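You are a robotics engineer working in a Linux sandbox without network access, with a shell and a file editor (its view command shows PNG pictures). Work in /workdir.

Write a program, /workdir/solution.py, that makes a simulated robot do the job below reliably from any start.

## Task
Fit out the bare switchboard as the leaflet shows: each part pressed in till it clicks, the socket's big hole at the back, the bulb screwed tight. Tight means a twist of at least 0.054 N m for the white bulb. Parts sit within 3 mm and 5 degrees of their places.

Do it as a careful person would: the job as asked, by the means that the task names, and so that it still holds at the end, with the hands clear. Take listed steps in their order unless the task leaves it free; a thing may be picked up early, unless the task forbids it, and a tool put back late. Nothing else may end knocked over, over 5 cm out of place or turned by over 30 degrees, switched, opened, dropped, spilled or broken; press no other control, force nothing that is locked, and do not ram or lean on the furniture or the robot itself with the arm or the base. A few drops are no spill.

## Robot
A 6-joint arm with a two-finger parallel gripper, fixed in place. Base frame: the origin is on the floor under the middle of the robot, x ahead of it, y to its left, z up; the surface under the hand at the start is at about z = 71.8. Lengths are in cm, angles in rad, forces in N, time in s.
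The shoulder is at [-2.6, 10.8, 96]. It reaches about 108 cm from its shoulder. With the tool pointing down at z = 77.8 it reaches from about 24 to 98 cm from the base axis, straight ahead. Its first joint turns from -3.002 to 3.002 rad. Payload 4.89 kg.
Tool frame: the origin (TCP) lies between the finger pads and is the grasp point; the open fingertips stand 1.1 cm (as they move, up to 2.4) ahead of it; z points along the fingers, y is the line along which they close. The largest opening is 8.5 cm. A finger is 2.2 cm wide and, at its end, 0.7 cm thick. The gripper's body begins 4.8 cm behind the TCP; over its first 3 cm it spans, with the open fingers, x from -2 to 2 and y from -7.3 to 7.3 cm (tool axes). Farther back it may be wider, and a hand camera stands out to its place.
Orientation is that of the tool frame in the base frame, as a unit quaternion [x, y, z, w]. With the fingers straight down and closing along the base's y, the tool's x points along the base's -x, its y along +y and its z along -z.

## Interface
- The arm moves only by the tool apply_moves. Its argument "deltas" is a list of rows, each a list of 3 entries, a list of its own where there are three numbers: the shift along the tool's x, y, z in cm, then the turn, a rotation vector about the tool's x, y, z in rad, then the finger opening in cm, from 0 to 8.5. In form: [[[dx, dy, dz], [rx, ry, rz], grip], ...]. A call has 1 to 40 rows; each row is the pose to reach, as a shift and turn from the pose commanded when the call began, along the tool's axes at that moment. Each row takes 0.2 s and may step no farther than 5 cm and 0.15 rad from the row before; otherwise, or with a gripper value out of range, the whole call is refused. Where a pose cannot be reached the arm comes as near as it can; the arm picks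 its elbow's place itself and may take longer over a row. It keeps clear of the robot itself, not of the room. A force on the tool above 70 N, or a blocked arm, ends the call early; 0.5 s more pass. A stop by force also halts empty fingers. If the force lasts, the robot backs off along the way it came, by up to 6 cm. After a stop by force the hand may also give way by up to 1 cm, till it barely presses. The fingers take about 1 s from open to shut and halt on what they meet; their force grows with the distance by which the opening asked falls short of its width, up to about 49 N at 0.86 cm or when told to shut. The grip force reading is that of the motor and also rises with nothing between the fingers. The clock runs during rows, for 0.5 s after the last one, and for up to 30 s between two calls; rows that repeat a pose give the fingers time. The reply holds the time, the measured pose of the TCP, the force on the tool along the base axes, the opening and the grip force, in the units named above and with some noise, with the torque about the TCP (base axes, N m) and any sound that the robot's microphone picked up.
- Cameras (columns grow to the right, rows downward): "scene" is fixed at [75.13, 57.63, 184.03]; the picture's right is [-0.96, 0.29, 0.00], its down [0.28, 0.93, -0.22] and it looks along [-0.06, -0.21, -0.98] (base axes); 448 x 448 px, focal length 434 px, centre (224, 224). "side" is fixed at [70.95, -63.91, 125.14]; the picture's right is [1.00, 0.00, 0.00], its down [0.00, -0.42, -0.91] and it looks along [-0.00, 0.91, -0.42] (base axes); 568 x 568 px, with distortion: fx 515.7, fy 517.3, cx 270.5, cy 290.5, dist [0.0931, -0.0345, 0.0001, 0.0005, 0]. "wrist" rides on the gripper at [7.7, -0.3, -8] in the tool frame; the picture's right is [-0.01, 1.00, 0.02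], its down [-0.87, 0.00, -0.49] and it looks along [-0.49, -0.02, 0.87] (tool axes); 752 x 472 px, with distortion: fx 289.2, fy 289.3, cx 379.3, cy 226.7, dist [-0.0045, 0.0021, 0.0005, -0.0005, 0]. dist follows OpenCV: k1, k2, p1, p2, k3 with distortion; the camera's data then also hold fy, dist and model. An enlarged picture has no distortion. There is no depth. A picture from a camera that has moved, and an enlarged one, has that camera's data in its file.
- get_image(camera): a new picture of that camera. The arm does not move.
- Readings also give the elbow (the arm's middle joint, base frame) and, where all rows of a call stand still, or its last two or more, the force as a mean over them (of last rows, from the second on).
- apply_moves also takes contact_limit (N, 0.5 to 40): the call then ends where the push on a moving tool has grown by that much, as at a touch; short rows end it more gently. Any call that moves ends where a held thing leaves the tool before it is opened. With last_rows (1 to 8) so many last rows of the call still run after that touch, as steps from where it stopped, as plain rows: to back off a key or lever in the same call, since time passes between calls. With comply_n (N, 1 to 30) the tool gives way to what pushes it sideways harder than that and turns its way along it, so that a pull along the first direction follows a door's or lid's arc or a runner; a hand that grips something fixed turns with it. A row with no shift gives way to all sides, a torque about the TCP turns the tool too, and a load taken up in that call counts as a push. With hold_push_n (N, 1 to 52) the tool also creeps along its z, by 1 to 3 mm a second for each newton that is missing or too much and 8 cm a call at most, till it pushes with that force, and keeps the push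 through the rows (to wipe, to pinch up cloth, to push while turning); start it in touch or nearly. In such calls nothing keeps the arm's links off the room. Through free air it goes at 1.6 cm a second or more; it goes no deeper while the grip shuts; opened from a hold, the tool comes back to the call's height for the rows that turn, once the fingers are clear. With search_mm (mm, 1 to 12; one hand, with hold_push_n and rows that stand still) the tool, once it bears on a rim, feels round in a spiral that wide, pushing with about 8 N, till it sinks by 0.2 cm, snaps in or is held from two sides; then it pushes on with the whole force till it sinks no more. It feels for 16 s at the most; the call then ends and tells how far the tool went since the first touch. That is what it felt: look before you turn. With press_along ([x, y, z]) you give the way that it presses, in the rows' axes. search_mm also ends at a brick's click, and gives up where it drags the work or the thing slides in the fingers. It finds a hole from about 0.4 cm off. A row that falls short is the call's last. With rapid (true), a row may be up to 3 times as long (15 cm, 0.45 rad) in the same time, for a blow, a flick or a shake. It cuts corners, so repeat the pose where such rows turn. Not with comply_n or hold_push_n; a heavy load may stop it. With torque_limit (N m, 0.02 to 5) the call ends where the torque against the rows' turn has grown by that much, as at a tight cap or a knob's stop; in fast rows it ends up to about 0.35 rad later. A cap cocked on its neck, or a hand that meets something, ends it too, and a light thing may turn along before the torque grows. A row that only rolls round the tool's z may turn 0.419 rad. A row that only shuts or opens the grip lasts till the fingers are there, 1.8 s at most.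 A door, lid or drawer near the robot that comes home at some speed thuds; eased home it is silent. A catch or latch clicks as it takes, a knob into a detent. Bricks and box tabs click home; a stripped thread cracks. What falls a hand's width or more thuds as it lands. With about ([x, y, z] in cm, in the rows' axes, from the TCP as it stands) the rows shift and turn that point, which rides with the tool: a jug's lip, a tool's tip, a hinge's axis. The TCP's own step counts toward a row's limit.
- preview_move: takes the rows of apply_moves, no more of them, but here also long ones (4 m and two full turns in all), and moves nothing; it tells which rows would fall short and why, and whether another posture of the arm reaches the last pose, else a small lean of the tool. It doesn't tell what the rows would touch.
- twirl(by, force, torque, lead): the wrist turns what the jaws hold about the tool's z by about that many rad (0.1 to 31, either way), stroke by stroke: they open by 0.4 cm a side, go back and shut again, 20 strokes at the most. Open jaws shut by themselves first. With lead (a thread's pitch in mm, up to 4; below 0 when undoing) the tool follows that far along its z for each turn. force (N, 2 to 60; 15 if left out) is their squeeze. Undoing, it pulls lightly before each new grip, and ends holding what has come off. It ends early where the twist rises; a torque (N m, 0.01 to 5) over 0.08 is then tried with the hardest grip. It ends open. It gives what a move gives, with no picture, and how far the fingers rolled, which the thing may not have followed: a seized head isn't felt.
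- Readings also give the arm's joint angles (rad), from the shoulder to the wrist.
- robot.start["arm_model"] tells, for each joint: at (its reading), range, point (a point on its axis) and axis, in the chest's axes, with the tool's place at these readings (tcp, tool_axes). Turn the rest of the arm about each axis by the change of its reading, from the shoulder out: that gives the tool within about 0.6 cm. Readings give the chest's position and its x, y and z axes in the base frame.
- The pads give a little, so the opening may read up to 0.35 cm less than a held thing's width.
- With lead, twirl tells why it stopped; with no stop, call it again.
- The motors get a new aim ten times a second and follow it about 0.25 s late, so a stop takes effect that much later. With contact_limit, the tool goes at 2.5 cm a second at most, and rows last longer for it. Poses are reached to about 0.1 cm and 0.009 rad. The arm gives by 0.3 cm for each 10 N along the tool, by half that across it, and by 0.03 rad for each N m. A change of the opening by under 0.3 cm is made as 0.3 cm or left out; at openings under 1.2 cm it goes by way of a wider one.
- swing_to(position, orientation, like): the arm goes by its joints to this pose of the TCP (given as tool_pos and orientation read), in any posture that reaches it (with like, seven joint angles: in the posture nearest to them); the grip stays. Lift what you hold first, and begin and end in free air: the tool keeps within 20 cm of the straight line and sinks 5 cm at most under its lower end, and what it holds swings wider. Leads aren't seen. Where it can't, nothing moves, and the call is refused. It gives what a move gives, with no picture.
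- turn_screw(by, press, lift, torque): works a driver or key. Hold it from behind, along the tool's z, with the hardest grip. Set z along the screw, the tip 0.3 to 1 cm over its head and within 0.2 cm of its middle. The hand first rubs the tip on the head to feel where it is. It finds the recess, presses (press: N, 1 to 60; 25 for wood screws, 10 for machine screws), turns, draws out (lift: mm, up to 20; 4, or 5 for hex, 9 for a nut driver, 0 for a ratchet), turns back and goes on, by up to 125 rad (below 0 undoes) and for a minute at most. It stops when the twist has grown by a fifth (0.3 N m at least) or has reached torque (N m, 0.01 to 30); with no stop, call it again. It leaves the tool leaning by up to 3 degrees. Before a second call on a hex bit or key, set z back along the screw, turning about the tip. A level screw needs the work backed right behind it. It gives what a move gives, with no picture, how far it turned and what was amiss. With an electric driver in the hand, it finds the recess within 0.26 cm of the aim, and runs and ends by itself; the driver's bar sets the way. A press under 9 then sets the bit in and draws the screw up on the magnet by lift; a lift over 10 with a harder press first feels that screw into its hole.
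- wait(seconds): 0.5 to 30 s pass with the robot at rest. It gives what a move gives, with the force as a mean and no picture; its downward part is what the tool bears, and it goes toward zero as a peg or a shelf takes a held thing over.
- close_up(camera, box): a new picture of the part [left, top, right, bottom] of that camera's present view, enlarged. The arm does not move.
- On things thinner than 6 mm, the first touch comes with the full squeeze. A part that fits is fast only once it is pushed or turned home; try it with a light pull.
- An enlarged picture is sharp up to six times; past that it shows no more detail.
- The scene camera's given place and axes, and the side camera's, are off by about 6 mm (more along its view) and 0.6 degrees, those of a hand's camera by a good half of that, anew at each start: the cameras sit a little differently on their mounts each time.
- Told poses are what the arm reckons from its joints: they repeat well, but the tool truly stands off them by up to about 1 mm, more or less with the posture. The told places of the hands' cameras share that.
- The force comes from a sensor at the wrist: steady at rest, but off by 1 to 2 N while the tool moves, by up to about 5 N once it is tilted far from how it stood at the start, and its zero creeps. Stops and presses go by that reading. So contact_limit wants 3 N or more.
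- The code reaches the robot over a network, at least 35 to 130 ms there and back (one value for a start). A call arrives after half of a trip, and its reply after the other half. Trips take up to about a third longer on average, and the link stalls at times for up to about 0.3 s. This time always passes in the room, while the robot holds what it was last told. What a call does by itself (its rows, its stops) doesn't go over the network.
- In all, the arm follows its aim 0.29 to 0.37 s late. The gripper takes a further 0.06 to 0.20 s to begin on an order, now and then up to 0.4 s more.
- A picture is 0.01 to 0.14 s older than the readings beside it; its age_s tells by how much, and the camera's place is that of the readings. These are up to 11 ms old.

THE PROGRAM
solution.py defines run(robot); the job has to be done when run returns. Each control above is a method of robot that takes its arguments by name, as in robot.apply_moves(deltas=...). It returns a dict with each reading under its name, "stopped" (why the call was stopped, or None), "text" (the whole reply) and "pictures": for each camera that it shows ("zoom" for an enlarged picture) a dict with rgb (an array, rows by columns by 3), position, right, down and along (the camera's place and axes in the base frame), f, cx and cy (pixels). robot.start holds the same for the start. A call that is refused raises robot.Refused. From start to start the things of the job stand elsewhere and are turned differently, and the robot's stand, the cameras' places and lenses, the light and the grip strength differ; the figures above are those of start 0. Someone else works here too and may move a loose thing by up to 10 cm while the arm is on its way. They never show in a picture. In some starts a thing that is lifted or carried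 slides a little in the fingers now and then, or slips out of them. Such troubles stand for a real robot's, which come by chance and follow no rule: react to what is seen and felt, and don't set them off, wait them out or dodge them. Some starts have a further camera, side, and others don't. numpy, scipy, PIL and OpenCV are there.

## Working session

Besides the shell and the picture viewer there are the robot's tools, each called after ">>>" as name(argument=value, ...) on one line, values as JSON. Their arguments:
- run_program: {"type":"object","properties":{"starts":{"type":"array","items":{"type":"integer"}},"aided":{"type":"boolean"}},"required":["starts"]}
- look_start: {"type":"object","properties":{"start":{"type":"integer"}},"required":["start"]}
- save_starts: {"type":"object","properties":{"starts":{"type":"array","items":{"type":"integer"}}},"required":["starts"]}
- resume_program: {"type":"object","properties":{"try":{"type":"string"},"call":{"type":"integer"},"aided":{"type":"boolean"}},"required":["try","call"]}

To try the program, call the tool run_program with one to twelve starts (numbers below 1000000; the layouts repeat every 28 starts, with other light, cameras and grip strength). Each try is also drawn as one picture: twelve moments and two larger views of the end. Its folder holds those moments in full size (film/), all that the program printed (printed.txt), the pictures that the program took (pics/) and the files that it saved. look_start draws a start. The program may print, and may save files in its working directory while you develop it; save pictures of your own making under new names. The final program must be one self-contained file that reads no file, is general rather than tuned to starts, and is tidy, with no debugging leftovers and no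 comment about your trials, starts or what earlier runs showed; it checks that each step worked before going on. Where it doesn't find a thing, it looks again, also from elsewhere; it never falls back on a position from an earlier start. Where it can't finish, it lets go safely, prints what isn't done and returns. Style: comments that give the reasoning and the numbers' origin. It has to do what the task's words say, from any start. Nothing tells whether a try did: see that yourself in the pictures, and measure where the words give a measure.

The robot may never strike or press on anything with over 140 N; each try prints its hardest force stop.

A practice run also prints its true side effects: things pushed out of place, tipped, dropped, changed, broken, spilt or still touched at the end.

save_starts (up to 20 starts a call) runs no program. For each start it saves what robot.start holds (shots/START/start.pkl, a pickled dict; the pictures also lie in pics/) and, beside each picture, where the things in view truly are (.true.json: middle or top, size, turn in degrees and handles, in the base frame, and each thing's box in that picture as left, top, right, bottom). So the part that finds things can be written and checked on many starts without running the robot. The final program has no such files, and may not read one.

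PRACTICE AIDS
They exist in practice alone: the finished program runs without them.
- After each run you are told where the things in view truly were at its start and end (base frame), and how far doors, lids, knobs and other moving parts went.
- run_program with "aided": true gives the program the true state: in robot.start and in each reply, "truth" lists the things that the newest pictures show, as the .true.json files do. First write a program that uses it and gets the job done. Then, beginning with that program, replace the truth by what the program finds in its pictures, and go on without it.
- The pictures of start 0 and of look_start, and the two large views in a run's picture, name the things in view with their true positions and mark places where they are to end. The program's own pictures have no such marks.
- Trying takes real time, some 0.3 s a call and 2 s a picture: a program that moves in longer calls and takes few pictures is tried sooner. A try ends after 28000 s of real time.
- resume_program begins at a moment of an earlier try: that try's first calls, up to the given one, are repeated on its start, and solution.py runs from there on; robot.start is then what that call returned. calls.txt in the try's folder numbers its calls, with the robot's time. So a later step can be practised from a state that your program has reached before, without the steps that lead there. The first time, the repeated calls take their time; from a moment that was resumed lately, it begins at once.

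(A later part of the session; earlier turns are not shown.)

```bash
cd /workdir && cat lib.py exp/t7.py exp/e5.py tr.py env.sh mont.py
```

```text
import glob,pickle,sys,time,json
for _f in sorted(glob.glob('/workdir/src/*.py')): exec(compile(open(_f).read(),_f,'exec'))
from mont import mont
from tr import truth,true_scale
np.set_printoptions(precision=2,suppress=True,linewidth=200)
cv2.setNumThreads(1)
TN={'three-pin module':'socket','china fuse base':'fuse base','fan regulator':'regulator','china fuse carrier':'fuse carrier','regulator knob':'knob','blue adaptor':'adaptor','white bulb':'bulb'}
def draw(sh,T,v,im=None,col=(0,255,0)):
    im=v.rgb[...,::-1].copy() if im is None else im
    idx,_=sh.edges_seen(apply(inverse(T),v.eye)); d=sh.tangent[idx]*sh.length[idx,None]*.3
    for a,b in zip(v.project(apply(T,sh.point[idx]-d)),v.project(apply(T,sh.point[idx]+d))): cv2.line(im,tuple((a*16).astype(int)),tuple((b*16).astype(int)),col,1,cv2.LINE_AA,4)
    return im
class Fake:
    def __init__(s,start): s.start=start
def shot(s): return pickle.load(open(f'/workdir/shots/{s}/start.pkl','rb'))
def load(run):
    d=pickle.load(open(glob.glob(f'/workdir/runs/{run}')[-1]+'/data.pkl','rb'))
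    for p in d['pics']: p['rgb']=cv2.imdecode(p['rgb'],1)
    return d
def hview(d,i):
    p=d['pics'][i]; v=View(p,d['mount']); tool=v.told@inverse(d['bracket'])
    for lo,hi in hand_boxes(np.clip(p['grip'],0,8.5))[:12]: v.cover(apply(tool,grid(*zip(lo-.08,hi+.08))))
    return v
def shade(v): return (v.rgb[...,::-1]*(.55+.45*v.free[...,None])+(1-v.free[...,None])*[60,0,0]).astype('u1').copy()
from lib import *
from multiprocessing import Pool
import os
def world(s):
    d=load(f'011_start{s}'); j=Job.__new__(Job); j.arm=Arm(Fake(shot(s)))
    j.table,j.scale,j.board,j.tray,j.leaflet=[d[k] for k in ('table','scale','board','tray','leaflet')]; j.loose=[];j.clutter=[];j.fitted=[];j.held=None
    f=f'exp/w{s}.pkl'
    if not os.path.exists(f):
        it=iter(range(d['first'],len(d['pics']))); j.look=lambda *a:hview(d,next(it))
        for i in range(d['first'],len(d['pics']),2):
            v=hview(d,i); j.inspect(v.on_level(v.size/2,j.table+2),11)
        pickle.dump(([(p.name,p.pose) for p in j.loose],j.clutter),open(f,'wb'))
    L,j.clutter=pickle.load(open(f,'rb')); j.loose=[Part(n,j.scale,T) for n,T in L]
    return j
def f(s):
    j=world(s); o=f'{s} ({len(j.loose)}):'
    def slide(way):
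        nonlocal o; j.board=shifted(j.board,way); o+=f' SLIDE{way[:2]}'
    j.slide_board=slide; t0=time.time()
    for name,_ in STEPS:
        j.bring_within_reach(); c=[p for p in j.loose if p.name==name]; p=c[0] if c else Part(name,j.scale,np.eye(4))
        if c:
            t=time.time(); pl,direct=j.choose(p); t=time.time()-t
            if pl is None: o+=f' {name} NONE'
            else:
                a,b=np.degrees([lean(p.pose@pl.grasp.pose),lean(pl.target.pose@pl.grasp.pose)])
                if pl.cost>2 or t>3: o+=' | %s t%d %s c%.1f %d/%d %.0fs'%(name,np.degrees(tilt(p.pose)),'D' if direct else 'R%d'%np.degrees(tilt(pl.target.pose)),pl.cost,a,b,t)
            j.loose.remove(p)
        else: o+=f' {name} unseen'
        j.fitted.append(p.at(inverse(j.board)@j.seats(p)[0].pose))
    print(o,'T%.0f'%(time.time()-t0),flush=True)
import lib; lib.note=lambda *a:0
if __name__=='__main__':
    with Pool(2) as p: p.map(f,[int(a) for a in sys.argv[1:]] or (0,1,2,4,9,10,13,19,21,23,26),1)
import pickle,time,traceback
class Tap:
    def __init__(s,r): s.r=r; s.start=r.start; s.Refused=r.Refused; s.pics=[]; s.last=r.start
    def __getattr__(s,n):
        def f(**k):
            o=getattr(s.r,n)(**k)
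            if 'tool_pos' in o: s.last=o
            for p in (o.get('pictures') or {}).values():
                q=dict(p,truth=o.get('truth'),grip=s.last['grip_width']); q['rgb']=cv2.imencode('.png',p['rgb'])[1]; s.pics.append(q)
            return o
        return f
def run(robot):
    r=Tap(robot); b=Bench(r); first=None
    try:
        b.look_round(); first=len(r.pics); c=b.tray[:3,3]+Z*2; u=b.inward(c); t=np.cross(Z,u)
        for i,j in ((0,0),(0,1),(1,1),(1,0),(1,-1),(0,-1),(-1,-1),(-1,0),(-1,1)):
            if i and not j: continue
            p=c+i*21*t+j*(14 if i==0 else 7.5)*u
            for side in (.35,-.35): b.look(p,11,side)
    except Exception: traceback.print_exc()
    print(b.arm.state['time'],time.process_time())
    pickle.dump(dict(pics=r.pics,first=first,board=b.board,tray=b.tray,scale=b.scale,table=b.table,mount=b.eyes.mount,bracket=b.eyes.bracket,leaflet=b.leaflet,truth=robot.start.get('truth')),open('data.pkl','wb'))
import json,glob,numpy as np
def truth(s):
    out=[]
    for c in ('scene','wrist','side'):
        try: t=json.load(open(f'shots/{s}/pics/000_{c}.true.json'))['things']
        except FileNotFoundError: continue
        for x in t:
            if not any(x['name']==y['name'] and x['centre']==y['centre'] for y in out): out.append(x)
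    return out
NOM={'bare switchboard':(26,16,4),'bulb holder':(5,5),'three-pin module':(5,5,3),'china fuse base':(3,5.2,2.6),'white switch':(2.6,4.6),'red switch':(3,4.6),'china fuse carrier':(2.4,4.8,3.2),'regulator knob':(2.8,2.8),'fittings board':(31,22)}
def true_scale(T):
    lo,hi=0,9
    for t in T:
        for n,v in zip(NOM.get(t['name'],()),t['size']): lo=max(lo,(v-.05)/n); hi=min(hi,(v+.05)/n)
    return (lo+hi)/2
export OMP_NUM_THREADS=1 OPENBLAS_NUM_THREADS=1 PYTHONPATH=$PYTHONPATH:/workdir
cd /workdir
import sys,cv2,numpy as np
def mont(files,out,cols=3,scale=1.0):
    ims=[cv2.imread(f) if isinstance(f,str) else f for f in files]
    h=max(i.shape[0] for i in ims); w=max(i.shape[1] for i in ims)
    ims=[np.pad(i,((0,h-i.shape[0]),(0,w-i.shape[1]),(0,0))) for i in ims]
    while len(ims)%cols: ims.append(ims[0]*0)
    m=np.vstack([np.hstack(ims[i:i+cols]) for i in range(0,len(ims),cols)])
    if scale!=1: m=cv2.resize(m,None,fx=scale,fy=scale,interpolation=cv2.INTER_AREA if scale<1 else cv2.INTER_CUBIC)
    cv2.imwrite(out,m)
if __name__=='__main__':
    mont(sys.argv[4:],sys.argv[1],int(sys.argv[2]),float(sys.argv[3]))
```

View /workdir/start0/pics/000_scene.png

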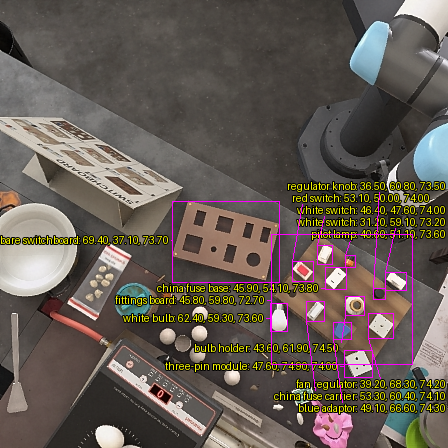

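```bash
cd /workdir && . ./env.sh && cat > build.sh <<'E'
#!/bin/sh
cd /workdir && cat src/*.py > solution.py && python3 -m py_compile solution.py && python3 -m pyflakes solution.py 2>/dev/null; wc solution.py
E
chmod +x build.sh && ./build.sh
```

```text
  1943  12708 103597 solution.py
```

>>> run_program(starts=[1,3,24])

```text
start 1: the program ran to its end; ended at 813 s after 517 calls; force stops 1, the hardest at 72 N; side effects: none; picture: runs/012_start1/film.png
truly, at the start (base frame, cm): bare switchboard middle [69.8, 36.1, 73.6], turned -53.0 degrees; bulb holder middle [41.8, 70.2, 74.5], turned -103.0 degrees; three-pin module middle [48.0, 76.3, 73.9], turned -86.0 degrees; china fuse base middle [61.9, 59.5, 73.8], turned 83.0 degrees; pilot lamp middle [49.0, 56.7, 73.5], turned 74.0 degrees; white switch middle [38.9, 76.1, 73.1], turned -33.0 degrees; white switch middle [57.2, 51.9, 73.9], turned -38.0 degrees; fan regulator middle [48.3, 64.3, 74.1], turned -178.0 degrees; red switch middle [54.7, 62.8, 73.9], turned -153.0 degrees; china fuse carrier middle [60.0, 68.3, 74.0], turned 143.0 degrees; regulator knob middle [39.1, 57.6, 72.6], turned 136.0 degrees; blue adaptor middle [53.9, 73.0, 74.2], turned -37.0 degrees; white bulb middle [65.8, 64.0, 76.0], turned -40.0 degrees; switchboard leaflet middle [94.5, 9.8, 84.0], turned -64.0 degrees
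truly, at the end (base frame, cm): bare switchboard middle [69.9, 36.1, 73.6], turned -53.0 degrees; bulb holder middle [67.7, 44.7, 76.2], turned -178.0 degrees; three-pin module middle [77.4, 31.5, 75.7], turned -53.0 degrees; china fuse base middle [71.4, 39.6, 75.5], turned -53.0 degrees; pilot lamp middle [74.0, 36.1, 75.6], turned -107.0 degrees; white switch middle [63.8, 37.8, 75.6], turned -53.0 degrees; white switch middle [61.1, 41.6, 75.6], turned -53.0 degrees; fan regulator middle [67.7, 32.7, 75.9], turned -143.0 degrees; red switch middle [71.7, 27.2, 75.6], turned 127.0 degrees; china fuse carrier middle [71.4, 39.6, 77.3], turned 127.0 degrees; regulator knob middle [67.7, 32.7, 77.5], turned 135.0 degrees; blue adaptor middle [77.6, 31.6, 77.5], turned -53.0 degrees; white bulb middle [67.7, 44.7, 80.2], turned 105.0 degrees; eggshell half middle [81.9, 51.3, 72.9], turned -110.0 degrees; fittings board middle [52.9, 65.2, 72.6], turned -37.0 degrees; eggshell half middle [83.8, 60.0, 72.9], turned 149.0 degrees
truly, parts that move: matchbox tray slides from 0 (shut) to 35 (open) mm: 0 at the start, 0 to 0 on the way, 0 at the end
last look 0.985 [0.011 0.024 0.002]
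    grip 2.685 2.69 55.5 [-0.15  0.11  0.79]
    held 0.999 [ 0.056  0.003 -0.086] [ 0.004 -0.011 -0.   ]
    held 0.999 [-0.007  0.003  0.009] [ 0.004 -0.001 -0.   ]
    board 0.942 [-0.16   0.005 -0.005]
    touch 0.712 [-0.029  0.005] 0.836
    light push 0.172
    push 20 0.152 [-4.39 -1.67 18.05] None
    push 30 0.142 [-7.37 -2.65 28.57] None
    heard: snap 625.6
    push 40 -0.288 [-8.   -2.68 34.81] None
    board 0.928 [ 0.439 -0.535 -0.599]
    board 0.832 [ 0.016 -0.081 -0.021]
    seated 0.81 [-0.05   0.008 -0.03 ] [ 0.    -0.002 -0.004]
== adaptor 641.3 68.444
    seen [('adaptor', 0.9, 0)] 0
    plan True 0.165 [0. 0.] 3.516 4.716
    last look 0.973 [-0.011  0.042 -0.007]
    grip 3.516 3.47 55.9 [-0.3   0.61  0.74]
    held 0.994 [-0.095  0.017  0.11 ] [ 0.001 -0.029 -0.007]
    held 0.995 [-0.013 -0.     0.008] [0.    0.004 0.001]
    board 0.964 [-0.048  0.007  0.04 ]
    touch 1.251 [-0.02  -0.016] 1.424
    light push 1.241
    search 0.861 [ 0.12  -0.016] stopped in row 5: it sank and bears again, or is held from two sides; the commanded pose is now the measured one
    push 20 0.351 [-4.64 -1.96 13.77] None
    push 30 0.281 [-8.73 -3.4  26.96] None
    push 40 0.051 [-13.57  -5.08  37.76] None
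    push 52 -0.389 [-12.58  -3.52  46.64] None
    board 0.995 [ 0.036 -0.011 -0.013]
    push 20 0.523 [-1.65 -0.24 16.48] None
    push 30 0.443 [-3.8  -0.07 27.58] None
    heard: snap 704.7
    push 40 0.013 [-7.12  0.9  37.35] stopped in row 5: the force on the tool passed its limit at 72 N (the readings are from after the stop); the commanded pose is now the measured one
    board 0.998 [ 0.184 -0.062 -0.186]
    seated 0.901 [-0.128 -0.064 -0.007] [-0.001 -0.004 -0.018]
== bulb 713.6 71.344
    seen [('bulb', 0.85, 0)] 0
    plan True 0.978 [0. 0.] 4.299 5.499
    last look 0.885 [-0.033 -0.004  0.004]
    grip 4.299 4.33 16.1 [ 0.03 -0.01  0.28]
    held 0.871 [-0.004  0.008  0.025] [-0.002 -0.006  0.003]
    held 0.941 [ 0.    -0.001 -0.004] [ 0.002 -0.     0.003]
    board 0.98 [-0.115  0.127  0.037]
    touch 0.426 [ 0.028 -0.008] 0.343
    board 0.899 [ 0.009 -0.016  0.036]
    twirl the twist at the wrist rose to the torque asked for 7.959 [-0.051  0.08   0.14 ]
    twirl the twist at the wrist rose to the torque asked for 0.017 [-0.031  0.08   0.22 ]
    board 0.88 [-0.009 -0.037  0.255]
    seated 0.826 [-0.003  0.03   0.09 ] [ 0.005 -0.003  0.003]
All parts are fitted, and the bulb is tight.

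start 3: the program ran to its end; ended at 356 s after 247 calls; force stops 0; side effects: sb pilot is still touched; picture: runs/012_start3/film.png
truly, at the start (base frame, cm): bare switchboard middle [82.4, 34.2, 74.2], turned -67.0 degrees; bulb holder middle [55.1, 75.0, 75.0], turned -121.0 degrees; three-pin module middle [56.0, 58.3, 74.5], turned 50.0 degrees; china fuse base middle [59.8, 35.2, 73.5], turned -130.0 degrees; pilot lamp middle [67.0, 68.0, 73.2], turned 30.0 degrees; white switch middle [42.4, 62.4, 74.4], turned -176.0 degrees; white switch middle [56.3, 42.7, 74.4], turned 36.0 degrees; fan regulator middle [47.8, 67.5, 74.7], turned -134.0 degrees; red switch middle [59.7, 51.0, 74.4], turned -88.0 degrees; china fuse carrier middle [64.8, 58.3, 74.6], turned 128.0 degrees; regulator knob middle [52.8, 62.8, 73.9], turned 149.0 degrees; blue adaptor middle [73.6, 56.0, 74.0], turned -48.0 degrees; white bulb middle [69.3, 52.4, 76.6], turned -61.0 degrees
truly, at the end (base frame, cm): bare switchboard middle [82.4, 34.2, 74.2], turned -67.0 degrees; bulb holder middle [82.2, 43.3, 76.8], turned -106.0 degrees; three-pin module middle [88.7, 27.8, 76.3], turned -67.0 degrees; china fuse base middle [84.7, 37.4, 76.1], turned -67.0 degrees; pilot lamp middle [84.4, 35.6, 91.6], turned 146.0 degrees; white switch middle [42.4, 62.4, 74.4], turned -176.0 degrees; white switch middle [56.3, 42.7, 74.4], turned 36.0 degrees; fan regulator middle [47.8, 67.5, 74.7], turned -134.0 degrees; red switch middle [59.7, 51.0, 74.4], turned -88.0 degrees; china fuse carrier middle [64.8, 58.3, 74.6], turned 128.0 degrees; regulator knob middle [52.8, 62.8, 73.9], turned 149.0 degrees; blue adaptor middle [73.6, 56.0, 74.0], turned -48.0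 degrees; white bulb middle [69.3, 52.4, 76.6], turned -61.0 degrees; eggshell half middle [95.1, 37.9, 73.3], turned -137.0 degrees; blue jar lid middle [105.2, 39.8, 84.0], turned -51.0 degrees; spent match middle [97.3, 34.5, 72.3], turned 36.0 degrees
truly, parts that move: power key slides from 0 (shut) to 2 (open) mm: -0 at the start, -0 to -0 on the way, -0 at the end; plus key slides from 0 (shut) to 2 (open) mm: -0 at the start, -0 to -0 on the way, -0 at the end; matchbox tray slides from 0 (shut) to 36 (open) mm: 0 at the start, 0 to 0 on the way, 0 at the end
04 -0.002 -0.001] [0.    0.002 0.   ]
Trying again: there is no way to set the pilot lamp down.
    board 0.985 [0.001 0.005 0.005]
    held 0.612 [-0.003  0.001  0.005] [0.    0.001 0.   ]
    held 0.612 [ 0.008 -0.001 -0.004] [0.    0.004 0.   ]
Trying again: there is no way to set the pilot lamp down.
    board 0.984 [0.023 0.011 0.004]
    held 0.613 [-0.    -0.002  0.002] [0.    0.001 0.   ]
Trying again: there is no way to set the pilot lamp down.
    board 0.986 [-0.034 -0.021 -0.006]
    held 0.612 [0. 0. 0.] [0.    0.001 0.   ]
    held 0.612 [-0.002 -0.001  0.002] [ 0.    -0.001  0.   ]
Trying again: there is no way to set the pilot lamp down.
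    board 0.985 [ 0.032  0.02  -0.012]
    held 0.613 [ 0.002 -0.001 -0.001] [0.    0.001 0.   ]
    held 0.612 [ 0.001  0.    -0.001] [0.    0.001 0.   ]
Trying again: there is no way to set the pilot lamp down.
    board 0.985 [-0.019 -0.018  0.005]
    held 0.612 [ 0.002 -0.001 -0.   ] [0.001 0.001 0.   ]
Trying again: there is no way to set the pilot lamp down.
    board 0.985 [ 0.005  0.02  -0.005]
    held 0.612 [-0.001 -0.001  0.001] [ 0. -0.  0.]
    held 0.612 [0. 0. 0.] [0.001 0.001 0.   ]
Trying again: there is no way to set the pilot lamp down.
    board 0.984 [ 0.001 -0.013  0.006]
    held 0.612 [ 0.001 -0.    -0.   ] [0.001 0.    0.   ]
    held 0.612 [ 0.    -0.001 -0.   ] [0.001 0.    0.   ]
Trying again: there is no way to set the pilot lamp down.
    board 0.985 [-0.018 -0.     0.003]
    held 0.613 [-0.    -0.     0.002] [0.001 0.001 0.   ]
Trying again: there is no way to set the pilot lamp down.
    board 0.984 [ 0.043 -0.013 -0.012]
    held 0.613 [ 0.001 -0.     0.003] [0.001 0.004 0.   ]
    held 0.613 [ 0.003 -0.    -0.   ] [0.001 0.002 0.   ]
Trying again: there is no way to set the pilot lamp down.
    board 0.985 [-0.027  0.025 -0.012]
    held 0.612 [ 0.    -0.002 -0.002] [ 0.001 -0.003  0.   ]
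    held 0.612 [-0.002 -0.    -0.001] [ 0.001 -0.001  0.   ]
Trying again: there is no way to set the pilot lamp down.
    board 0.985 [-0.001 -0.014 -0.013]
    held 0.613 [-0.    -0.001  0.   ] [ 0.001 -0.001  0.   ]
Trying again: there is no way to set the pilot lamp down.
Giving up: the pilot lamp could not be fitted.
    board 0.986 [ 0.02   0.014 -0.007]
    held 0.613 [ 0.001  0.    -0.   ] [0.001 0.001 0.   ]
Could not tidy up: there is no way to set the pilot lamp down.
Not fitted: pilot lamp, white switch, white switch, regulator, red switch, fuse carrier, knob, adaptor, bulb.

start 24: the program ran to its end; ended at 776 s after 451 calls; force stops 0; side effects: none; picture: runs/012_start24/film.png
truly, at the start (base frame, cm): bare switchboard middle [70.8, 42.3, 73.4], turned -37.0 degrees; bulb holder middle [33.4, 61.5, 74.2], turned 146.0 degrees; three-pin module middle [37.7, 77.4, 73.7], turned -73.0 degrees; china fuse base middle [51.9, 57.6, 73.5], turned 101.0 degrees; pilot lamp middle [57.5, 55.0, 72.4], turned -44.0 degrees; white switch middle [26.9, 62.5, 73.6], turned 107.0 degrees; white switch middle [42.6, 46.4, 72.8], turned 30.0 degrees; fan regulator middle [32.7, 71.9, 73.8], turned -61.0 degrees; red switch middle [44.4, 62.8, 73.6], turned -27.0 degrees; china fuse carrier middle [49.3, 67.4, 73.8], turned 139.0 degrees; regulator knob middle [38.0, 53.6, 73.1], turned 13.0 degrees; blue adaptor middle [43.0, 72.3, 74.0], turned -37.0 degrees; white bulb middle [55.3, 62.9, 75.8], turned 45.0 degrees
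truly, at the end (base frame, cm): bare switchboard middle [70.8, 42.3, 73.4], turned -37.0 degrees; bulb holder middle [66.0, 50.1, 76.0], turned 135.0 degrees; three-pin module middle [79.6, 39.9, 75.5], turned -37.0 degrees; china fuse base middle [71.2, 46.3, 75.3], turned 143.0 degrees; pilot lamp middle [74.9, 43.5, 75.4], turned -60.0 degrees; white switch middle [60.4, 45.1, 75.4], turned -37.0 degrees; white switch middle [64.2, 42.2, 75.4], turned -37.0 degrees; fan regulator middle [69.6, 38.2, 75.6], turned -127.0 degrees; red switch middle [75.2, 34.0, 75.4], turned -37.0 degrees; china fuse carrier middle [71.2, 46.3, 77.2], turned 143.0 degrees; regulator knob middle [69.6, 38.2, 77.3], turned -45.0 degrees; blue adaptor middle [79.7, 40.1, 77.4], turned -37.0 degrees; white bulb middle [66.0, 50.1, 80.1], turned -133.0 degrees; spent match middle [67.8, 66.8, 71.5], turned 45.0 degrees; minus key middle [86.8, 71.7, 89.3], slid to -0.0 (shut 0.0, open 0.2); spent match middle [63.9, 69.9, 71.5], turned 23.0 degrees
truly, parts that move: brass gas spindle turns from 0 (shut) to 160 (open) degrees: 0 at the start, 0 to 0 on the way, 0 at the end; matchbox tray slides from 0 (shut) to 33 (open) mm: 0 at the start, 0 to 0 on the way, 0 at the end; minus key slides from 0 (shut) to 2 (open) mm: -0 at the start, -0 to -0 on the way, -0 at the end
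rs again, or is held from two sides; the commanded pose is now the measured one
    held 0.849 [-0.079  0.034  0.128] [-0.002 -0.067  0.   ]
    board 0.99 [-0.028 -0.005 -0.037]
    touch 0.68 [ 0.    -0.021] 0.611
    heard: snap 559.5
    push 20 0.01 [-1.82 -1.83 11.05] None
    board 0.981 [ 0.004  0.031 -0.134]
    seated 0.842 [-0.021  0.018  0.043] [ 0.002  0.003 -0.   ]
== knob 570.2 54.809
    seen [('knob', 0.88, 0)] 0
    plan True 0.231 [0. 0.] 2.772 3.972
    last look 0.866 [0.005 0.026 0.002]
    grip 2.772 2.75 63.9 [-0.53  0.53  0.17]
    held 0.998 [ 0.074 -0.018 -0.041] [-0.001  0.008  0.   ]
    held 0.996 [-0.003  0.002  0.004] [-0.001  0.    -0.   ]
    board 0.936 [ 0.026 -0.038 -0.034]
    touch 0.18 [-0.042 -0.013] 0.493
    push 20 0.14 [-6.09 -1.96 17.14] None
    push 30 0.09 [-7.69 -3.05 28.22] None
    heard: snap 601.0
    push 40 -0.23 [-9.02 -3.05 35.38] None
    board 0.998 [-0.049 -0.006 -0.002]
    seated 0.989 [-0.002  0.023 -0.03 ] [-0.002  0.001  0.003]
== adaptor 612.8 56.621
    seen [('adaptor', 0.99, 0)] 0
    plan True 0.181 [0.223 0.   ] 3.63 4.83
    last look 0.905 [ 0.011 -0.038  0.001]
    grip 3.63 3.6 59.7 [ 0.67 -0.06  0.42]
    held 0.99 [-0.113 -0.005  0.068] [-0.009 -0.039 -0.003]
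    held 0.968 [ 0.009 -0.    -0.009] [0.001 0.01  0.001]
    board 0.984 [0.001 0.003 0.011]
    touch 0.904 [0.047 0.061] 1.744
    push 20 0.324 [-1.26 -0.18 12.09] None
    heard: snap 644.1
    push 30 -0.166 [-3.03  0.01 24.41] None
    board 0.999 [ 0.04  -0.018 -0.035]
    seated 0.925 [ 0.008 -0.011 -0.037] [-0.002 -0.006 -0.006]
== bulb 658.7 59.042
    seen [('bulb', 0.96, 0)] 0
    plan True 0.971 [0. 0.] 4.438 5.638
    last look 0.84 [-0.028 -0.004  0.004]
    grip 4.438 4.28 15.7 [0.09 0.38 0.67]
    held 0.912 [ 0.022 -0.019 -0.006] [ 0.    -0.007 -0.   ]
    held 0.963 [-0.008  0.002  0.01 ] [ 0.002  0.003 -0.   ]
    board 0.98 [-0.008  0.049  0.004]
    touch 1.866 [0.061 0.008] 0.27
    light push 1.366
    search 0.496 [ 0.021 -0.212] stopped in row 5: it sank and bears again, or is held from two sides; the commanded pose is now the measured one
    board 0.898 [-0.003 -0.02  -0.013]
    twirl the twist at the wrist rose to the torque asked for 7.854 [0.006 0.034 0.138]
    twirl the twist at the wrist rose to the torque asked for 0.017 [-0.004  0.054  0.228]
    board 0.932 [-0.02  -0.002 -0.011]
    seated 0.919 [ 0.025 -0.011  0.023] [ 0.001 -0.007 -0.014]
All parts are fitted, and the bulb is tight.
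```

View /workdir/runs/012_start1/film.png

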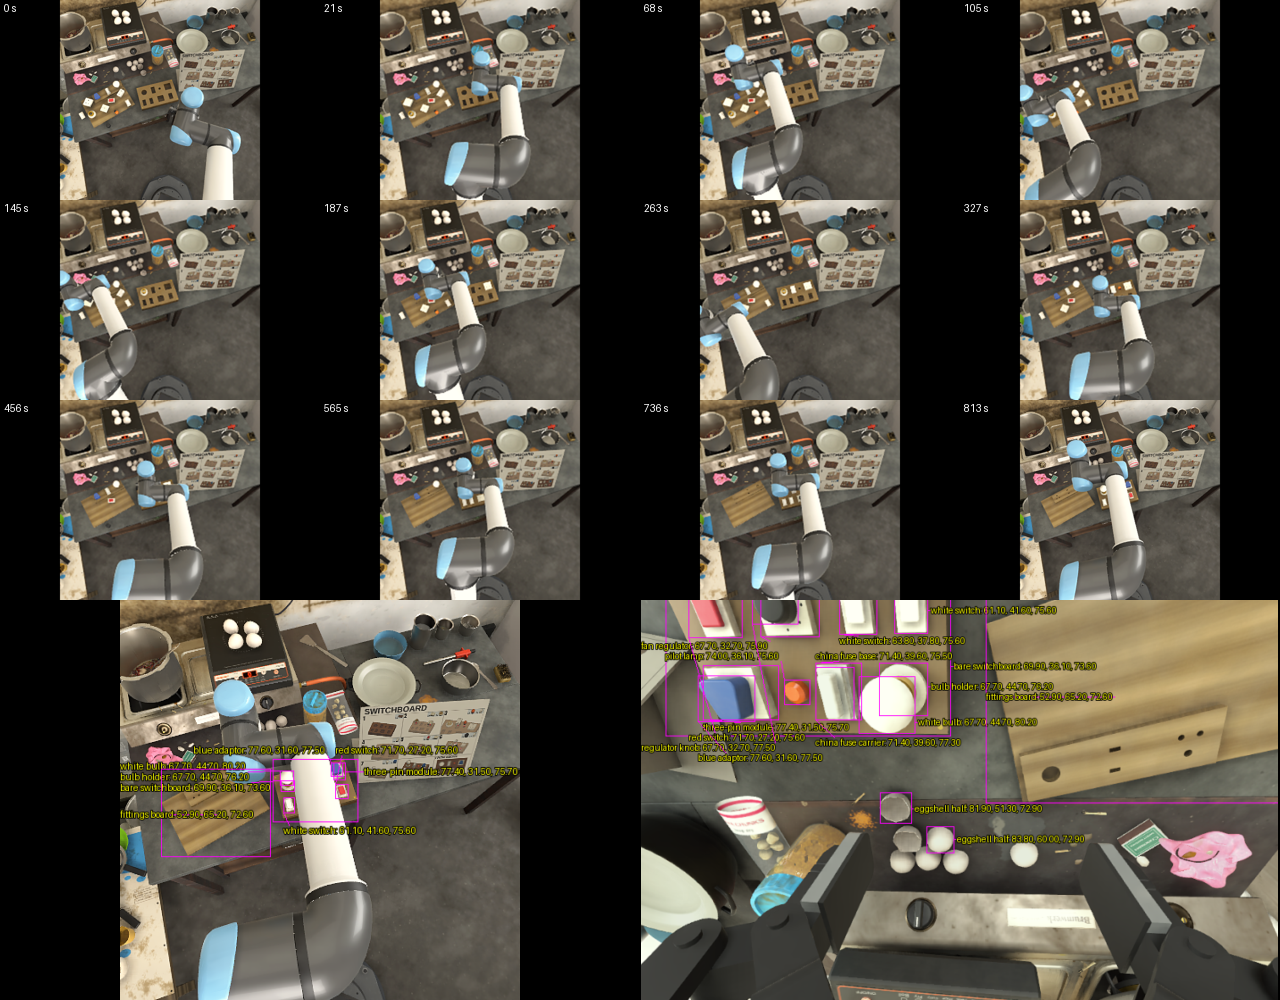

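```bash
cd /workdir && cat runs/012_start1/printed.txt | cut -c1-170 | head -190
```

```text
leaflet 0.828 [86.075  5.943 72.36 ] -1.124 0.91
board 0.967 [69.263 35.729 77.034] 0.94
calibration [ 0.011  0.191  0.135  0.026  0.003  0.005 -0.01  -0.074  0.259  0.455 -0.007] [0.998 1.    1.    1.    1.   ]
touch -0.131
leaflet 0.826 [86.582  6.06  72.109] -1.113 0.91
tray 0.744 [52.879 65.315 71.568] -0.632
tray 0.844 [52.924 65.179 71.641] -0.632
    seen [('red switch', 0.79, 0), ('adaptor', 0.87, 0), ('socket', 0.81, 0), ('regulator', 0.77, 0), ('bulb', 0.84, 0), ('fuse base', 0.74, 0), ('fuse carrier', 0.82, 0)
    seen [('regulator', 0.77, 0), ('bulb holder', 0.78, 0), ('pilot lamp', 0.74, 88), ('white switch', 0.85, 0), ('knob', 0.74, 0)] 0
    seen [('adaptor', 0.81, 0), ('fuse carrier', 0.75, 0)] 3
    seen [('bulb', 0.81, 0), ('fuse base', 0.75, 0)] 0
    seen [('socket', 0.75, 0), ('white switch', 0.75, 0), ('bulb holder', 0.66, 0)] 4
== bulb holder 87.8 30.943
    seen [('white switch', 0.9, 0), ('bulb holder', 0.88, 0), ('regulator', 0.88, 0)] 0
    plan True 0.05 [0.236 0.   ] 2.995 4.195
    last look 0.913 [-0.038  0.004  0.005]
    grip 2.995 2.92 55.6 [ 0.1  -0.43  0.27]
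    held 0.953 [-0.024  0.004  0.013] [ 0.    -0.003  0.001]
    held 0.962 [ 0.002 -0.001 -0.002] [ 0.001 -0.    -0.003]
    board 0.993 [ 0.024  0.039 -0.006]
    touch 1.052 [ 0.048 -0.012] 0.211
    push 20 0.512 [-2.85 -1.26 12.93] None
    heard: snap 125.6
    push 30 -0.008 [-5.86 -2.81 24.09] None
    board 0.884 [ 0.081 -0.027  0.02 ]
    seated 0.79 [ 0.061 -0.039  0.063] [-0.005 -0.002  0.011]
== socket 135.4 34.194
    seen [('socket', 0.88, 0), ('adaptor', 0.91, 0)] 0
    plan True 0.068 [0. 0.] 4.83 6.03
    last look 0.965 [-0.029  0.028 -0.009]
    grip 4.83 4.84 53.3 [ 0.02 -0.05  0.58]
    held 0.99 [0.008 0.008 0.068] [-0.005 -0.003 -0.004]
    held 0.946 [ 0.008 -0.003 -0.006] [0.001 0.001 0.   ]
    board 0.996 [-0.172 -0.045  0.005]
    touch 1.232 [ 0.027 -0.013] 0.219
    light push 0.922
    push 20 0.482 [-4.16 -1.24 15.19] None
    heard: snap 166.9
    push 30 -0.028 [-6.96 -2.1  23.9 ] None
    board 0.792 [ 0.07  -0.007  0.015]
    seated 0.845 [ 0.005  0.022 -0.02 ] [ 0.005 -0.     0.004]
== fuse base 178.4 36.597
    seen [('fuse base', 0.81, 0), ('fuse carrier', 0.88, 0)] 0
    plan True 0.454 [0. 0.] 5.023 6.223
    last look 0.94 [-0.018  0.043 -0.018]
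    grip 5.023 4.99 53.9 [-0.15 -0.31  0.3 ]
    held 0.772 [-0.07   0.004  0.112] [ 0.    -0.001 -0.001]
    held 0.985 [ 0.014  0.002 -0.013] [-0.003 -0.001 -0.003]
    board 0.99 [0.038 0.037 0.03 ]
    touch 0.762 [-0.039  0.037] 0.2
    heard: snap 209.0
    push 20 -0.018 [-3.13 -1.27 10.84] None
    board 0.825 [0.035 0.02  0.01 ]
    seated 0.71 [0.006 0.012 0.021] [ 0.001  0.002 -0.001]
== pilot lamp 220.6 39.023
    seen [('pilot lamp', 0.72, 91)] 0
    plan False 3.789 [31.303 60.   ] 2.029 3.229
    last look 0.981 [-0.003  0.02   0.002]
    grip 2.029 1.99 55.8 [ 0.24 -0.14  0.02]
    held 0.773 [0.006 0.004 0.015] [ 0.    -0.053  0.   ]
    held 0.913 [ 0.048 -0.003 -0.025] [-0.002  0.077 -0.004]
    set down [ 0.02  -0.018  0.049] 0.0 58.584
    seen [('regulator', 0.85, 0), ('pilot lamp', 0.75, 0)] 0
    plan True 0.424 [0. 0.] 2.029 3.229
    last look 0.942 [-0.03   0.028  0.003]
    grip 2.029 1.99 56.1 [ 0.29 -0.27  0.44]
    held 0.947 [ 0.044  0.    -0.061] [-0.002 -0.007 -0.   ]
    held 0.956 [-0.003  0.     0.002] [ 0.  0. -0.]
    board 0.991 [-0.096 -0.021 -0.003]
    touch 1.339 [0.039 0.035] 0.364
    light push 1.339
    search 0.519 [-0.041 -0.005] stopped in row 5: it sank and bears again, or is held from two sides; the commanded pose is now the measured one
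    heard: snap 290.6
    push 20 0.049 [-3.64 -1.5  13.24] None
    board 0.908 [ 0.041 -0.003  0.001]
    seated 0.889 [ 0.007 -0.028  0.015] [-0.    -0.     0.005]
== white switch 300.8 45.188
    seen [('white switch', 0.85, 0)] 0
    plan True 1.083 [0. 0.] 2.512 3.712
    last look 0.982 [-0.026  0.062  0.001]
    grip 2.512 2.54 55.8 [-0.34  0.26  0.99]
    held 0.744 [ 0.012  0.    -0.051] [-0.002  0.04  -0.01 ]
    held 0.73 [-0.031 -0.001  0.043] [ 0.002 -0.006  0.001]
    board 0.974 [-0.006  0.099  0.014]
    touch 1.269 [ 0.024 -0.004] 1.899
    light push 0.199
    push 20 0.159 [-4.54 -2.2  16.52] None
    heard: snap 329.0
    push 30 0.059 [-8.48 -3.81 27.57] None
    board 0.874 [0.091 0.007 0.033]
    seated 0.84 [-0.009  0.085  0.099] [-0.001 -0.001  0.001]
== white switch 338.7 48.185
    seen [('white switch', 0.83, 0)] 1
    plan True 1.078 [0.086 0.   ] 2.512 3.712
    last look 0.955 [-0.017  0.046  0.002]
    grip 2.512 2.54 55.5 [-0.08 -0.02  0.32]
    held 0.875 [0.013 0.002 0.027] [-0.     0.002 -0.005]
    held 0.701 [-0.02  -0.003  0.026] [ 0.003 -0.005  0.001]
    board 0.966 [-0.084 -0.026  0.011]
    touch 0.135 [-0.021  0.004] 0.217
    push 20 0.105 [-2.3  -1.19 16.69] None
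    heard: snap 371.1
    push 30 0.025 [-5.23 -2.69 27.63] None
    board 0.802 [0.072 0.003 0.101]
    seated 0.83 [0.018 0.056 0.133] [-0.001 -0.002 -0.   ]
== regulator 380.9 51.628
    seen [('regulator', 0.83, 0), ('red switch', 0.82, 0)] 0
    plan True 0.71 [0. 0.] 4.444 5.644
    last look 0.958 [-0.039  0.071 -0.022]
    grip 4.444 4.45 54.4 [-0.06 -0.05  0.56]
    held 0.941 [-0.013  0.004  0.053] [0.001 0.02  0.003]
    held 0.924 [-0.008 -0.     0.045] [-0.001 -0.025 -0.001]
    board 0.952 [-0.119 -0.008  0.014]
    touch 0.889 [0.014 0.002] 0.283
    push 20 0.329 [-0.2   0.03 12.05] None
    heard: snap 411.0
    push 30 -0.091 [-3.56 -1.16 24.82] None
    board 0.844 [ 0.166 -0.178 -0.104]
    seated 0.821 [0.203 0.1   0.071] [-0.003 -0.001  0.001]
Trying again: the regulator is not home yet.
    board 0.753 [-0.147  0.131  0.015]
    seen [('regulator', 0.84, 0)] 1
    board 0.865 [-0.016  0.042 -0.021]
    push 20 0.068 [-4.24 -1.6  17.33] None
    push 30 0.058 [-7.41 -2.71 29.16] None
    push 40 0.058 [-9.97 -3.63 38.56] None
    push 52 0.048 [-13.2   -4.87  50.69] None
    board 0.812 [ 0.163 -0.145 -0.097]
    seated 0.807 [0.197 0.094 0.074] [-0.002 -0.    -0.   ]
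Trying again: the regulator is not home yet.
    board 0.768 [-0.117  0.098  0.023]
    seen [('regulator', 0.83, 0)] 0
    board 0.859 [-0.028  0.063  0.002]
    push 20 0.085 [-4.36 -1.09 17.22] None
    push 30 0.075 [-7.52 -2.25 29.06] None
    push 40 0.075 [-10.02  -3.17  38.46] None
    push 52 0.065 [-13.26  -4.37  50.79] None
    board 0.84 [ 0.155 -0.165 -0.099]
    seated 0.878 [0.202 0.06  0.062] [-0.005 -0.002  0.002]
== red switch 485.0 59.138
    seen [('red switch', 0.8, 0)] 0
    plan True 1.222 [0. 0.] 2.898 4.098
    last look 0.99 [-0.052  0.011 -0.004]
    grip 2.898 2.89 55.4 [-0.17  0.05  0.72]
    held 0.896 [-0.033  0.     0.016] [ 0.002  0.001 -0.011]
    held 0.755 [-0.026  0.003  0.047] [-0.002 -0.008 -0.   ]
    board 0.961 [-0.223  0.135  0.025]
    touch 0.112 [ 0.005 -0.011] 0.387
    push 20 0.092 [-2.81 -0.53 16.59] None
    heard: snap 516.7
    push 30 -0.048 [-6.26 -2.13 27.35] None
    board 0.85 [ 0.314 -0.337 -0.587]
    board 0.806 [ 0.118 -0.057  0.02 ]
    seated 0.818 [-0.059 -0.084  0.11 ] [ 0.002  0.003 -0.001]
== fuse carrier 532.8 62.098
    seen [('fuse carrier', 0.81, 0), ('adaptor', 0.89, 0), ('bulb', 0.86, 0)] 0
    plan True 0.729 [0. 0.] 3.864 5.064
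    last look 0.916 [0.034 0.043 0.   ]
    grip 3.864 3.82 52.3 [ 0.09 -0.31  1.86]
    held 0.977 [-0.153 -0.027  0.374] [ 0.     0.111 -0.005]
    held 0.975 [-0.016 -0.013  0.034] [-0.003  0.011 -0.001]
    board 0.978 [ 0.077 -0.03  -0.015]
    touch 0.423 [-0.048 -0.012] 6.957
    push 20 0.303 [-6.93 -3.39 15.05] None
    push 30 0.153 [-8.78 -4.33 26.99] None
    push 40 0.063 [-11.85  -6.22  37.08] None
    push 52 0.053 [-12.96  -6.89  49.22] None
    board 0.985 [-0.08   0.068  0.005]
    heard: snap 585.4
    push 20 -0.018 [-0.99 -2.74 12.88] None
    board 0.941 [ 0.142  0.031 -0.13 ]
    seated 0.699 [0.024 0.064 0.162] [-0.006  0.006 -0.001]
== knob 594.4 66.263
    seen [('knob', 0.84, 0)] 0
    plan True 0.241 [0. 0.] 2.685 3.885
    last look 0.985 [0.011 0.024 0.002]
    grip 2.685 2.69 55.5 [-0.15  0.11  0.79]
    held 0.999 [ 0.056  0.003 -0.086] [ 0.004 -0.011 -0.   ]
    held 0.999 [-0.007  0.003  0.009] [ 0.004 -0.001 -0.   ]
    board 0.942 [-0.16   0.005 -0.005]
    touch 0.712 [-0.029  0.005] 0.836
    light push 0.172
    push 20 0.152 [-4.39 -1.67 18.05] None
    push 30 0.142 [-7.37 -2.65 28.57] None
    heard: snap 625.6
    push 40 -0.288 [-8.   -2.68 34.81] None
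    board 0.928 [ 0.439 -0.535 -0.599]
    board 0.832 [ 0.016 -0.081 -0.021]
    seated 0.81 [-0.05   0.008 -0.03 ] [ 0.    -0.002 -0.004]
== adaptor 641.3 68.444
```

```bash
cd /workdir && grep -n -A22 "== pilot" runs/012_start3/printed.txt | cut -c1-170; ls runs/012_start3 runs/012_start3/pics | head -120 | tr '\n' ' '; du -sh runs/012*; df -h /workdir
```

```text
57:== pilot lamp 244.0 38.514
58-    seen [('pilot lamp', 0.9, 89)] 0
59-    plan False 4.511 [3.082 3.   ] 2.87 4.07
60-    last look 0.924 [-0.012 -0.006  0.002]
61-    grip 2.87 2.88 52.0 [-0.18  0.14  0.46]
62-    held 0.841 [-0.082  0.01   0.088] [-0.004  0.006 -0.005]
63-    held 0.95 [-0.002 -0.003  0.178] [-0.001  0.052 -0.007]
64-    set down [-0.133  0.005 -0.029] 90.0 6.36
65-    seen [('pilot lamp', 0.92, 89)] 0
66-    plan False 3.458 [28.818 60.   ] 2.078 3.278
67-    last look 0.988 [-0.013 -0.035  0.006]
68-    grip 2.078 2.04 51.8 [-0.16  0.45 -0.32]
69-    held 0.728 [ 0.688 -0.07  -0.574] [-0.002  0.39  -0.002]
70-Trying again: there is no way to set the pilot lamp down.
71-    board 0.985 [-0.02  -0.024  0.006]
72-    held 0.612 [ 0.017 -0.003 -0.013] [0.    0.005 0.   ]
73-    held 0.612 [ 0.004 -0.002 -0.001] [0.    0.002 0.   ]
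74-Trying again: there is no way to set the pilot lamp down.
75-    board 0.985 [0.001 0.005 0.005]
76-    held 0.612 [-0.003  0.001  0.005] [0.    0.001 0.   ]
77-    held 0.612 [ 0.008 -0.001 -0.004] [0.    0.004 0.   ]
78-Trying again: there is no way to set the pilot lamp down.
79-    board 0.984 [0.023 0.011 0.004]
runs/012_start3: calls.txt film film.png pics printed.txt solution.py  runs/012_start3/pics: 000_scene.json 000_scene.png 000_side.json 000_side.png 000_wrist.json 000_wrist.png 001_wrist.json 001_wrist.png 002_scene.json 002_scene.png 004_wrist.json 004_wrist.png 007_zoom.json 007_zoom.png 009_zoom.json 009_zoom.png 012_zoom.json 012_zoom.png 016_zoom.json 016_zoom.png 019_zoom.json 019_zoom.png 030_zoom.json 030_zoom.png 032_zoom.json 032_zoom.png 035_zoom.json 035_zoom.png 037_zoom.json 037_zoom.png 039_zoom.json 039_zoom.png 042_zoom.json 042_zoom.png 044_zoom.json 044_zoom.png 047_zoom.json 047_zoom.png 049_zoom.json 049_zoom.png 052_zoom.json 052_zoom.png 054_zoom.json 054_zoom.png 057_zoom.json 057_zoom.png 059_zoom.json 059_zoom.png 062_zoom.json 062_zoom.png 064_zoom.json 064_zoom.png 067_zoom.json 067_zoom.png 069_zoom.json 069_zoom.png 072_zoom.json 072_zoom.png 079_zoom.json 079_zoom.png 081_zoom.json 081_zoom.png 082_zoom.json 082_zoom.png 098_zoom.json 098_zoom.png 100_zoom.json 100_zoom.png 103_zoom.json 103_zoom.png 105_zoom.json 105_zoom.png 107_zoom.json 107_zoom.png 114_zoom.json 114_zoom.png 118_zoom.json 118_zoom.png 119_zoom.json 119_zoom.png 137_zoom.json 137_zoom.png 140_zoom.json 140_zoom.png 142_zoom.json 142_zoom.png 144_zoom.json 144_zoom.png 146_zoom.json 146_zoom.png 153_zoom.json 153_zoom.png 156_zoom.json 156_zoom.png 157_zoom.json 157_zoom.png 169_zoom.json 169_zoom.png 171_zoom.json 171_zoom.png 173_zoom.json 173_zoom.png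 175_zoom.json 175_zoom.png 178_zoom.json 178_zoom.png 184_zoom.json 184_zoom.png 187_zoom.json 187_zoom.png 194_zoom.json 81M	runs/012_start1
58M	runs/012_start24
42M	runs/012_start3
Filesystem      Size  Used Avail Use% Mounted on
/dev/vda        252G  2.5G   79G   4% /
```

```bash
cd /workdir && . ./env.sh && sed -n 168,212p runs/012_start3/calls.txt | cut -c1-150; ls runs/012_start3/pics | grep png | tail -42 | tr '\n' ' '; grep -v -E "held|last look|grip|seen" runs/012_start24/printed.txt | cut -c1-120 | head -110
```

```text
168 287.5 s close_up
169 289.1 s apply_moves
170 291.5 s apply_moves
171 293.3 s apply_moves
172 294.9 s apply_moves
173 296.3 s apply_moves
174 296.5 s close_up
175 298.0 s apply_moves
176 300.0 s apply_moves
177 303.1 s apply_moves
178 303.2 s close_up
179 303.4 s close_up
180 303.7 s close_up
181 305.1 s apply_moves
182 306.1 s apply_moves
183 307.6 s apply_moves
184 307.7 s close_up
185 307.8 s close_up
186 308.1 s close_up
187 309.5 s apply_moves
188 310.6 s apply_moves
189 312.1 s apply_moves
190 312.2 s close_up
191 312.3 s close_up
192 313.7 s apply_moves
193 314.8 s apply_moves
194 316.3 s apply_moves
195 316.4 s close_up
196 316.5 s close_up
197 316.9 s close_up
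198 318.2 s apply_moves
199 319.3 s apply_moves
200 320.8 s apply_moves
201 320.9 s close_up
202 321.1 s close_up
203 321.3 s close_up
204 322.7 s apply_moves
205 323.7 s apply_moves
206 325.2 s apply_moves
207 325.4 s close_up
208 325.5 s close_up
209 327.0 s apply_moves
210 328.0 s apply_moves
211 329.5 s apply_moves
212 329.6 s close_up
175_zoom.png 178_zoom.png 184_zoom.png 187_zoom.png 194_zoom.png 197_zoom.png 199_zoom.png 205_zoom.png 210_zoom.png 211_zoom.png 212_zoom.png 216_zoom.png 217_zoom.png 218_zoom.png 222_zoom.png 223_zoom.png 228_zoom.png 229_zoom.png 230_zoom.png 234_zoom.png 235_zoom.png 236_zoom.png 240_zoom.png 241_zoom.png 245_zoom.png 246_zoom.png 247_zoom.png 252_zoom.png 253_zoom.png 254_zoom.png 258_zoom.png 259_zoom.png 263_zoom.png 264_zoom.png 265_zoom.png 269_zoom.png 270_zoom.png 271_zoom.png 276_zoom.png 277_zoom.png 281_zoom.png 282_zoom.png leaflet 0.771 [85.999  9.012 72.022] -0.915 0.93
board 0.915 [70.156 42.677 77.448] 0.94
calibration [ 0.003  0.167 -0.707 -0.556  0.005 -0.001 -0.004 -0.601 -0.328  0.183  0.006] [0.943 1.    1.    1.    1.  
touch 0.156
leaflet 0.774 [85.89   8.275 71.59 ] -0.913 0.93
tray 0.755 [41.894 64.179 71.282] -0.641
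tray 0.702 [41.92  64.22  71.269] -0.639
== bulb holder 84.6 23.763
    plan True 0.026 [0.113 0.   ] 3.092 4.292
    board 0.986 [ 0.019  0.047 -0.022]
    touch 1.041 [0.01  0.013] 0.106
    push 20 0.511 [-3.41 -2.   11.97] None
    heard: snap 116.5
    push 30 -0.009 [-6.54 -3.81 23.64] None
    board 0.876 [ 0.019 -0.008 -0.018]
    seated 0.881 [-0.004 -0.023  0.007] [-0.002  0.004  0.011]
== socket 127.0 27.105
    plan True 0.072 [0.236 0.   ] 4.986 6.186
    board 0.991 [-0.029 -0.045 -0.011]
    touch 1.233 [-0.001  0.03 ] 0.242
    light push 0.893
    push 20 0.413 [-5.15 -4.17 13.7 ] None
    heard: snap 162.0
    push 30 -0.047 [-8.8  -6.15 24.47] None
    board 0.728 [ 0.013 -0.011 -0.009]
    seated 0.938 [-0.007 -0.024 -0.006] [0.    0.    0.002]
== fuse base 178.2 30.45
    plan True 0.783 [0.123 0.   ] 2.992 4.192
    board 0.989 [-0.006  0.031 -0.021]
    touch 0.809 [0.032 0.028] 0.193
    heard: snap 208.6
    push 20 0.009 [-2.43 -1.92 10.64] None
    board 0.779 [ 0.028  0.008 -0.036]
    seated 0.85 [-0.002 -0.025 -0.024] [-0.001  0.001 -0.001]
== pilot lamp 219.3 33.435
    plan False 3.337 [18.064 60.   ] 2.094 3.294
    set down [0.013 0.023 0.067] 0.0 60.791
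    plan True 0.358 [0. 0.] 2.094 3.294
    board 0.995 [-0.016 -0.021 -0.018]
    touch 1.489 [0.072 0.066] 0.692
    light push 1.489
    heard: snap 289.5
    push 20 0.089 [-3.27 -1.41 12.48] None
    board 0.901 [ 0.013  0.035 -0.002]
    seated 0.967 [ 0.012  0.016 -0.012] [-0.    -0.001 -0.001]
== white switch 302.2 39.064
    plan True 1.047 [0.201 0.   ] 4.588 5.788
    board 0.956 [-0.045 -0.018 -0.026]
    touch 0.134 [0.011 0.038] 0.123
    push 20 0.114 [-2.88 -1.5  15.46] None
    push 30 0.104 [-6.34 -3.73 27.91] None
    heard: snap 338.8
    push 40 0.014 [-8.94 -4.8  36.42] None
    board 0.88 [0.    0.01  0.028]
    seated 0.915 [0.004 0.009 0.089] [-0.004  0.    -0.   ]
== white switch 351.0 42.782
    plan True 0.985 [0.286 0.   ] 4.588 5.788
    board 0.953 [ 0.001  0.004 -0.013]
    touch 0.123 [-0.    -0.006] 0.137
    push 20 0.103 [-3.1  -1.51 16.44] None
    push 30 0.083 [-6.11 -1.79 27.86] None
    heard: snap 382.2
    push 40 -0.007 [-8.57 -2.56 37.21] None
    board 0.833 [ 0.021 -0.007 -0.018]
    seated 0.91 [ 0.001 -0.003  0.071] [-0.002  0.001  0.   ]
== regulator 394.3 44.717
    plan True 0.713 [0.13 0.  ] 4.588 5.788
    board 0.956 [ 0.009  0.012 -0.029]
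    touch 1.052 [ 0.068 -0.028] 0.884
    push 20 0.532 [-3.63 -1.39 11.92] None
    push 30 0.402 [-8.08 -4.55 26.75] None
    heard: snap 429.7
    push 40 -0.078 [-10.    -5.02  34.25] None
    board 0.747 [ 0.172 -0.153 -0.226]
    seated 0.948 [-0.209  0.016 -0.011] [-0.002  0.004  0.005]
== red switch 440.9 47.633
    plan True 1.087 [0.09 0.  ] 4.588 5.788
    board 0.961 [-0.179  0.134 -0.02 ]
    touch 0.131 [-0.027  0.011] 0.247
    push 20 0.101 [-3.38 -1.31 15.83] None
    heard: snap 474.3
    push 30 -0.009 [-7.6  -2.69 27.81] None
    board 0.71 [ 0.271 -0.27  -0.565]
    board 0.887 [-0.016 -0.036 -0.01 ]
    seated 0.952 [ 0.007 -0.025  0.042] [-0.003 -0.002  0.002]
== fuse carrier 496.4 50.982
    plan True 0.458 [0. 0.] 1.396 2.146
    board 0.976 [ 0.038  0.04  -0.023]
    touch 1.085 [-0.036 -0.056] 3.756
    light push 1.075
    board 0.987 [ 0.017  0.013 -0.016]
    touch 1.226 [-0.029  0.003] 4.348
    light push 1.216
    board 0.99 [-0.028 -0.005 -0.037]
    touch 0.68 [ 0.    -0.021] 0.611
    heard: snap 559.5
    push 20 0.01 [-1.82 -1.83 11.05] None
    board 0.981 [ 0.004  0.031 -0.134]
    seated 0.842 [-0.021  0.018  0.043] [ 0.002  0.003 -0.   ]
== knob 570.2 54.809
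    plan True 0.231 [0. 0.] 2.772 3.972
    board 0.936 [ 0.026 -0.038 -0.034]
    touch 0.18 [-0.042 -0.013] 0.493
    push 20 0.14 [-6.09 -1.96 17.14] None
    push 30 0.09 [-7.69 -3.05 28.22] None
    heard: snap 601.0
    push 40 -0.23 [-9.02 -3.05 35.38] None
    board 0.998 [-0.049 -0.006 -0.002]
    seated 0.989 [-0.002  0.023 -0.03 ] [-0.002  0.001  0.003]
== adaptor 612.8 56.621
```

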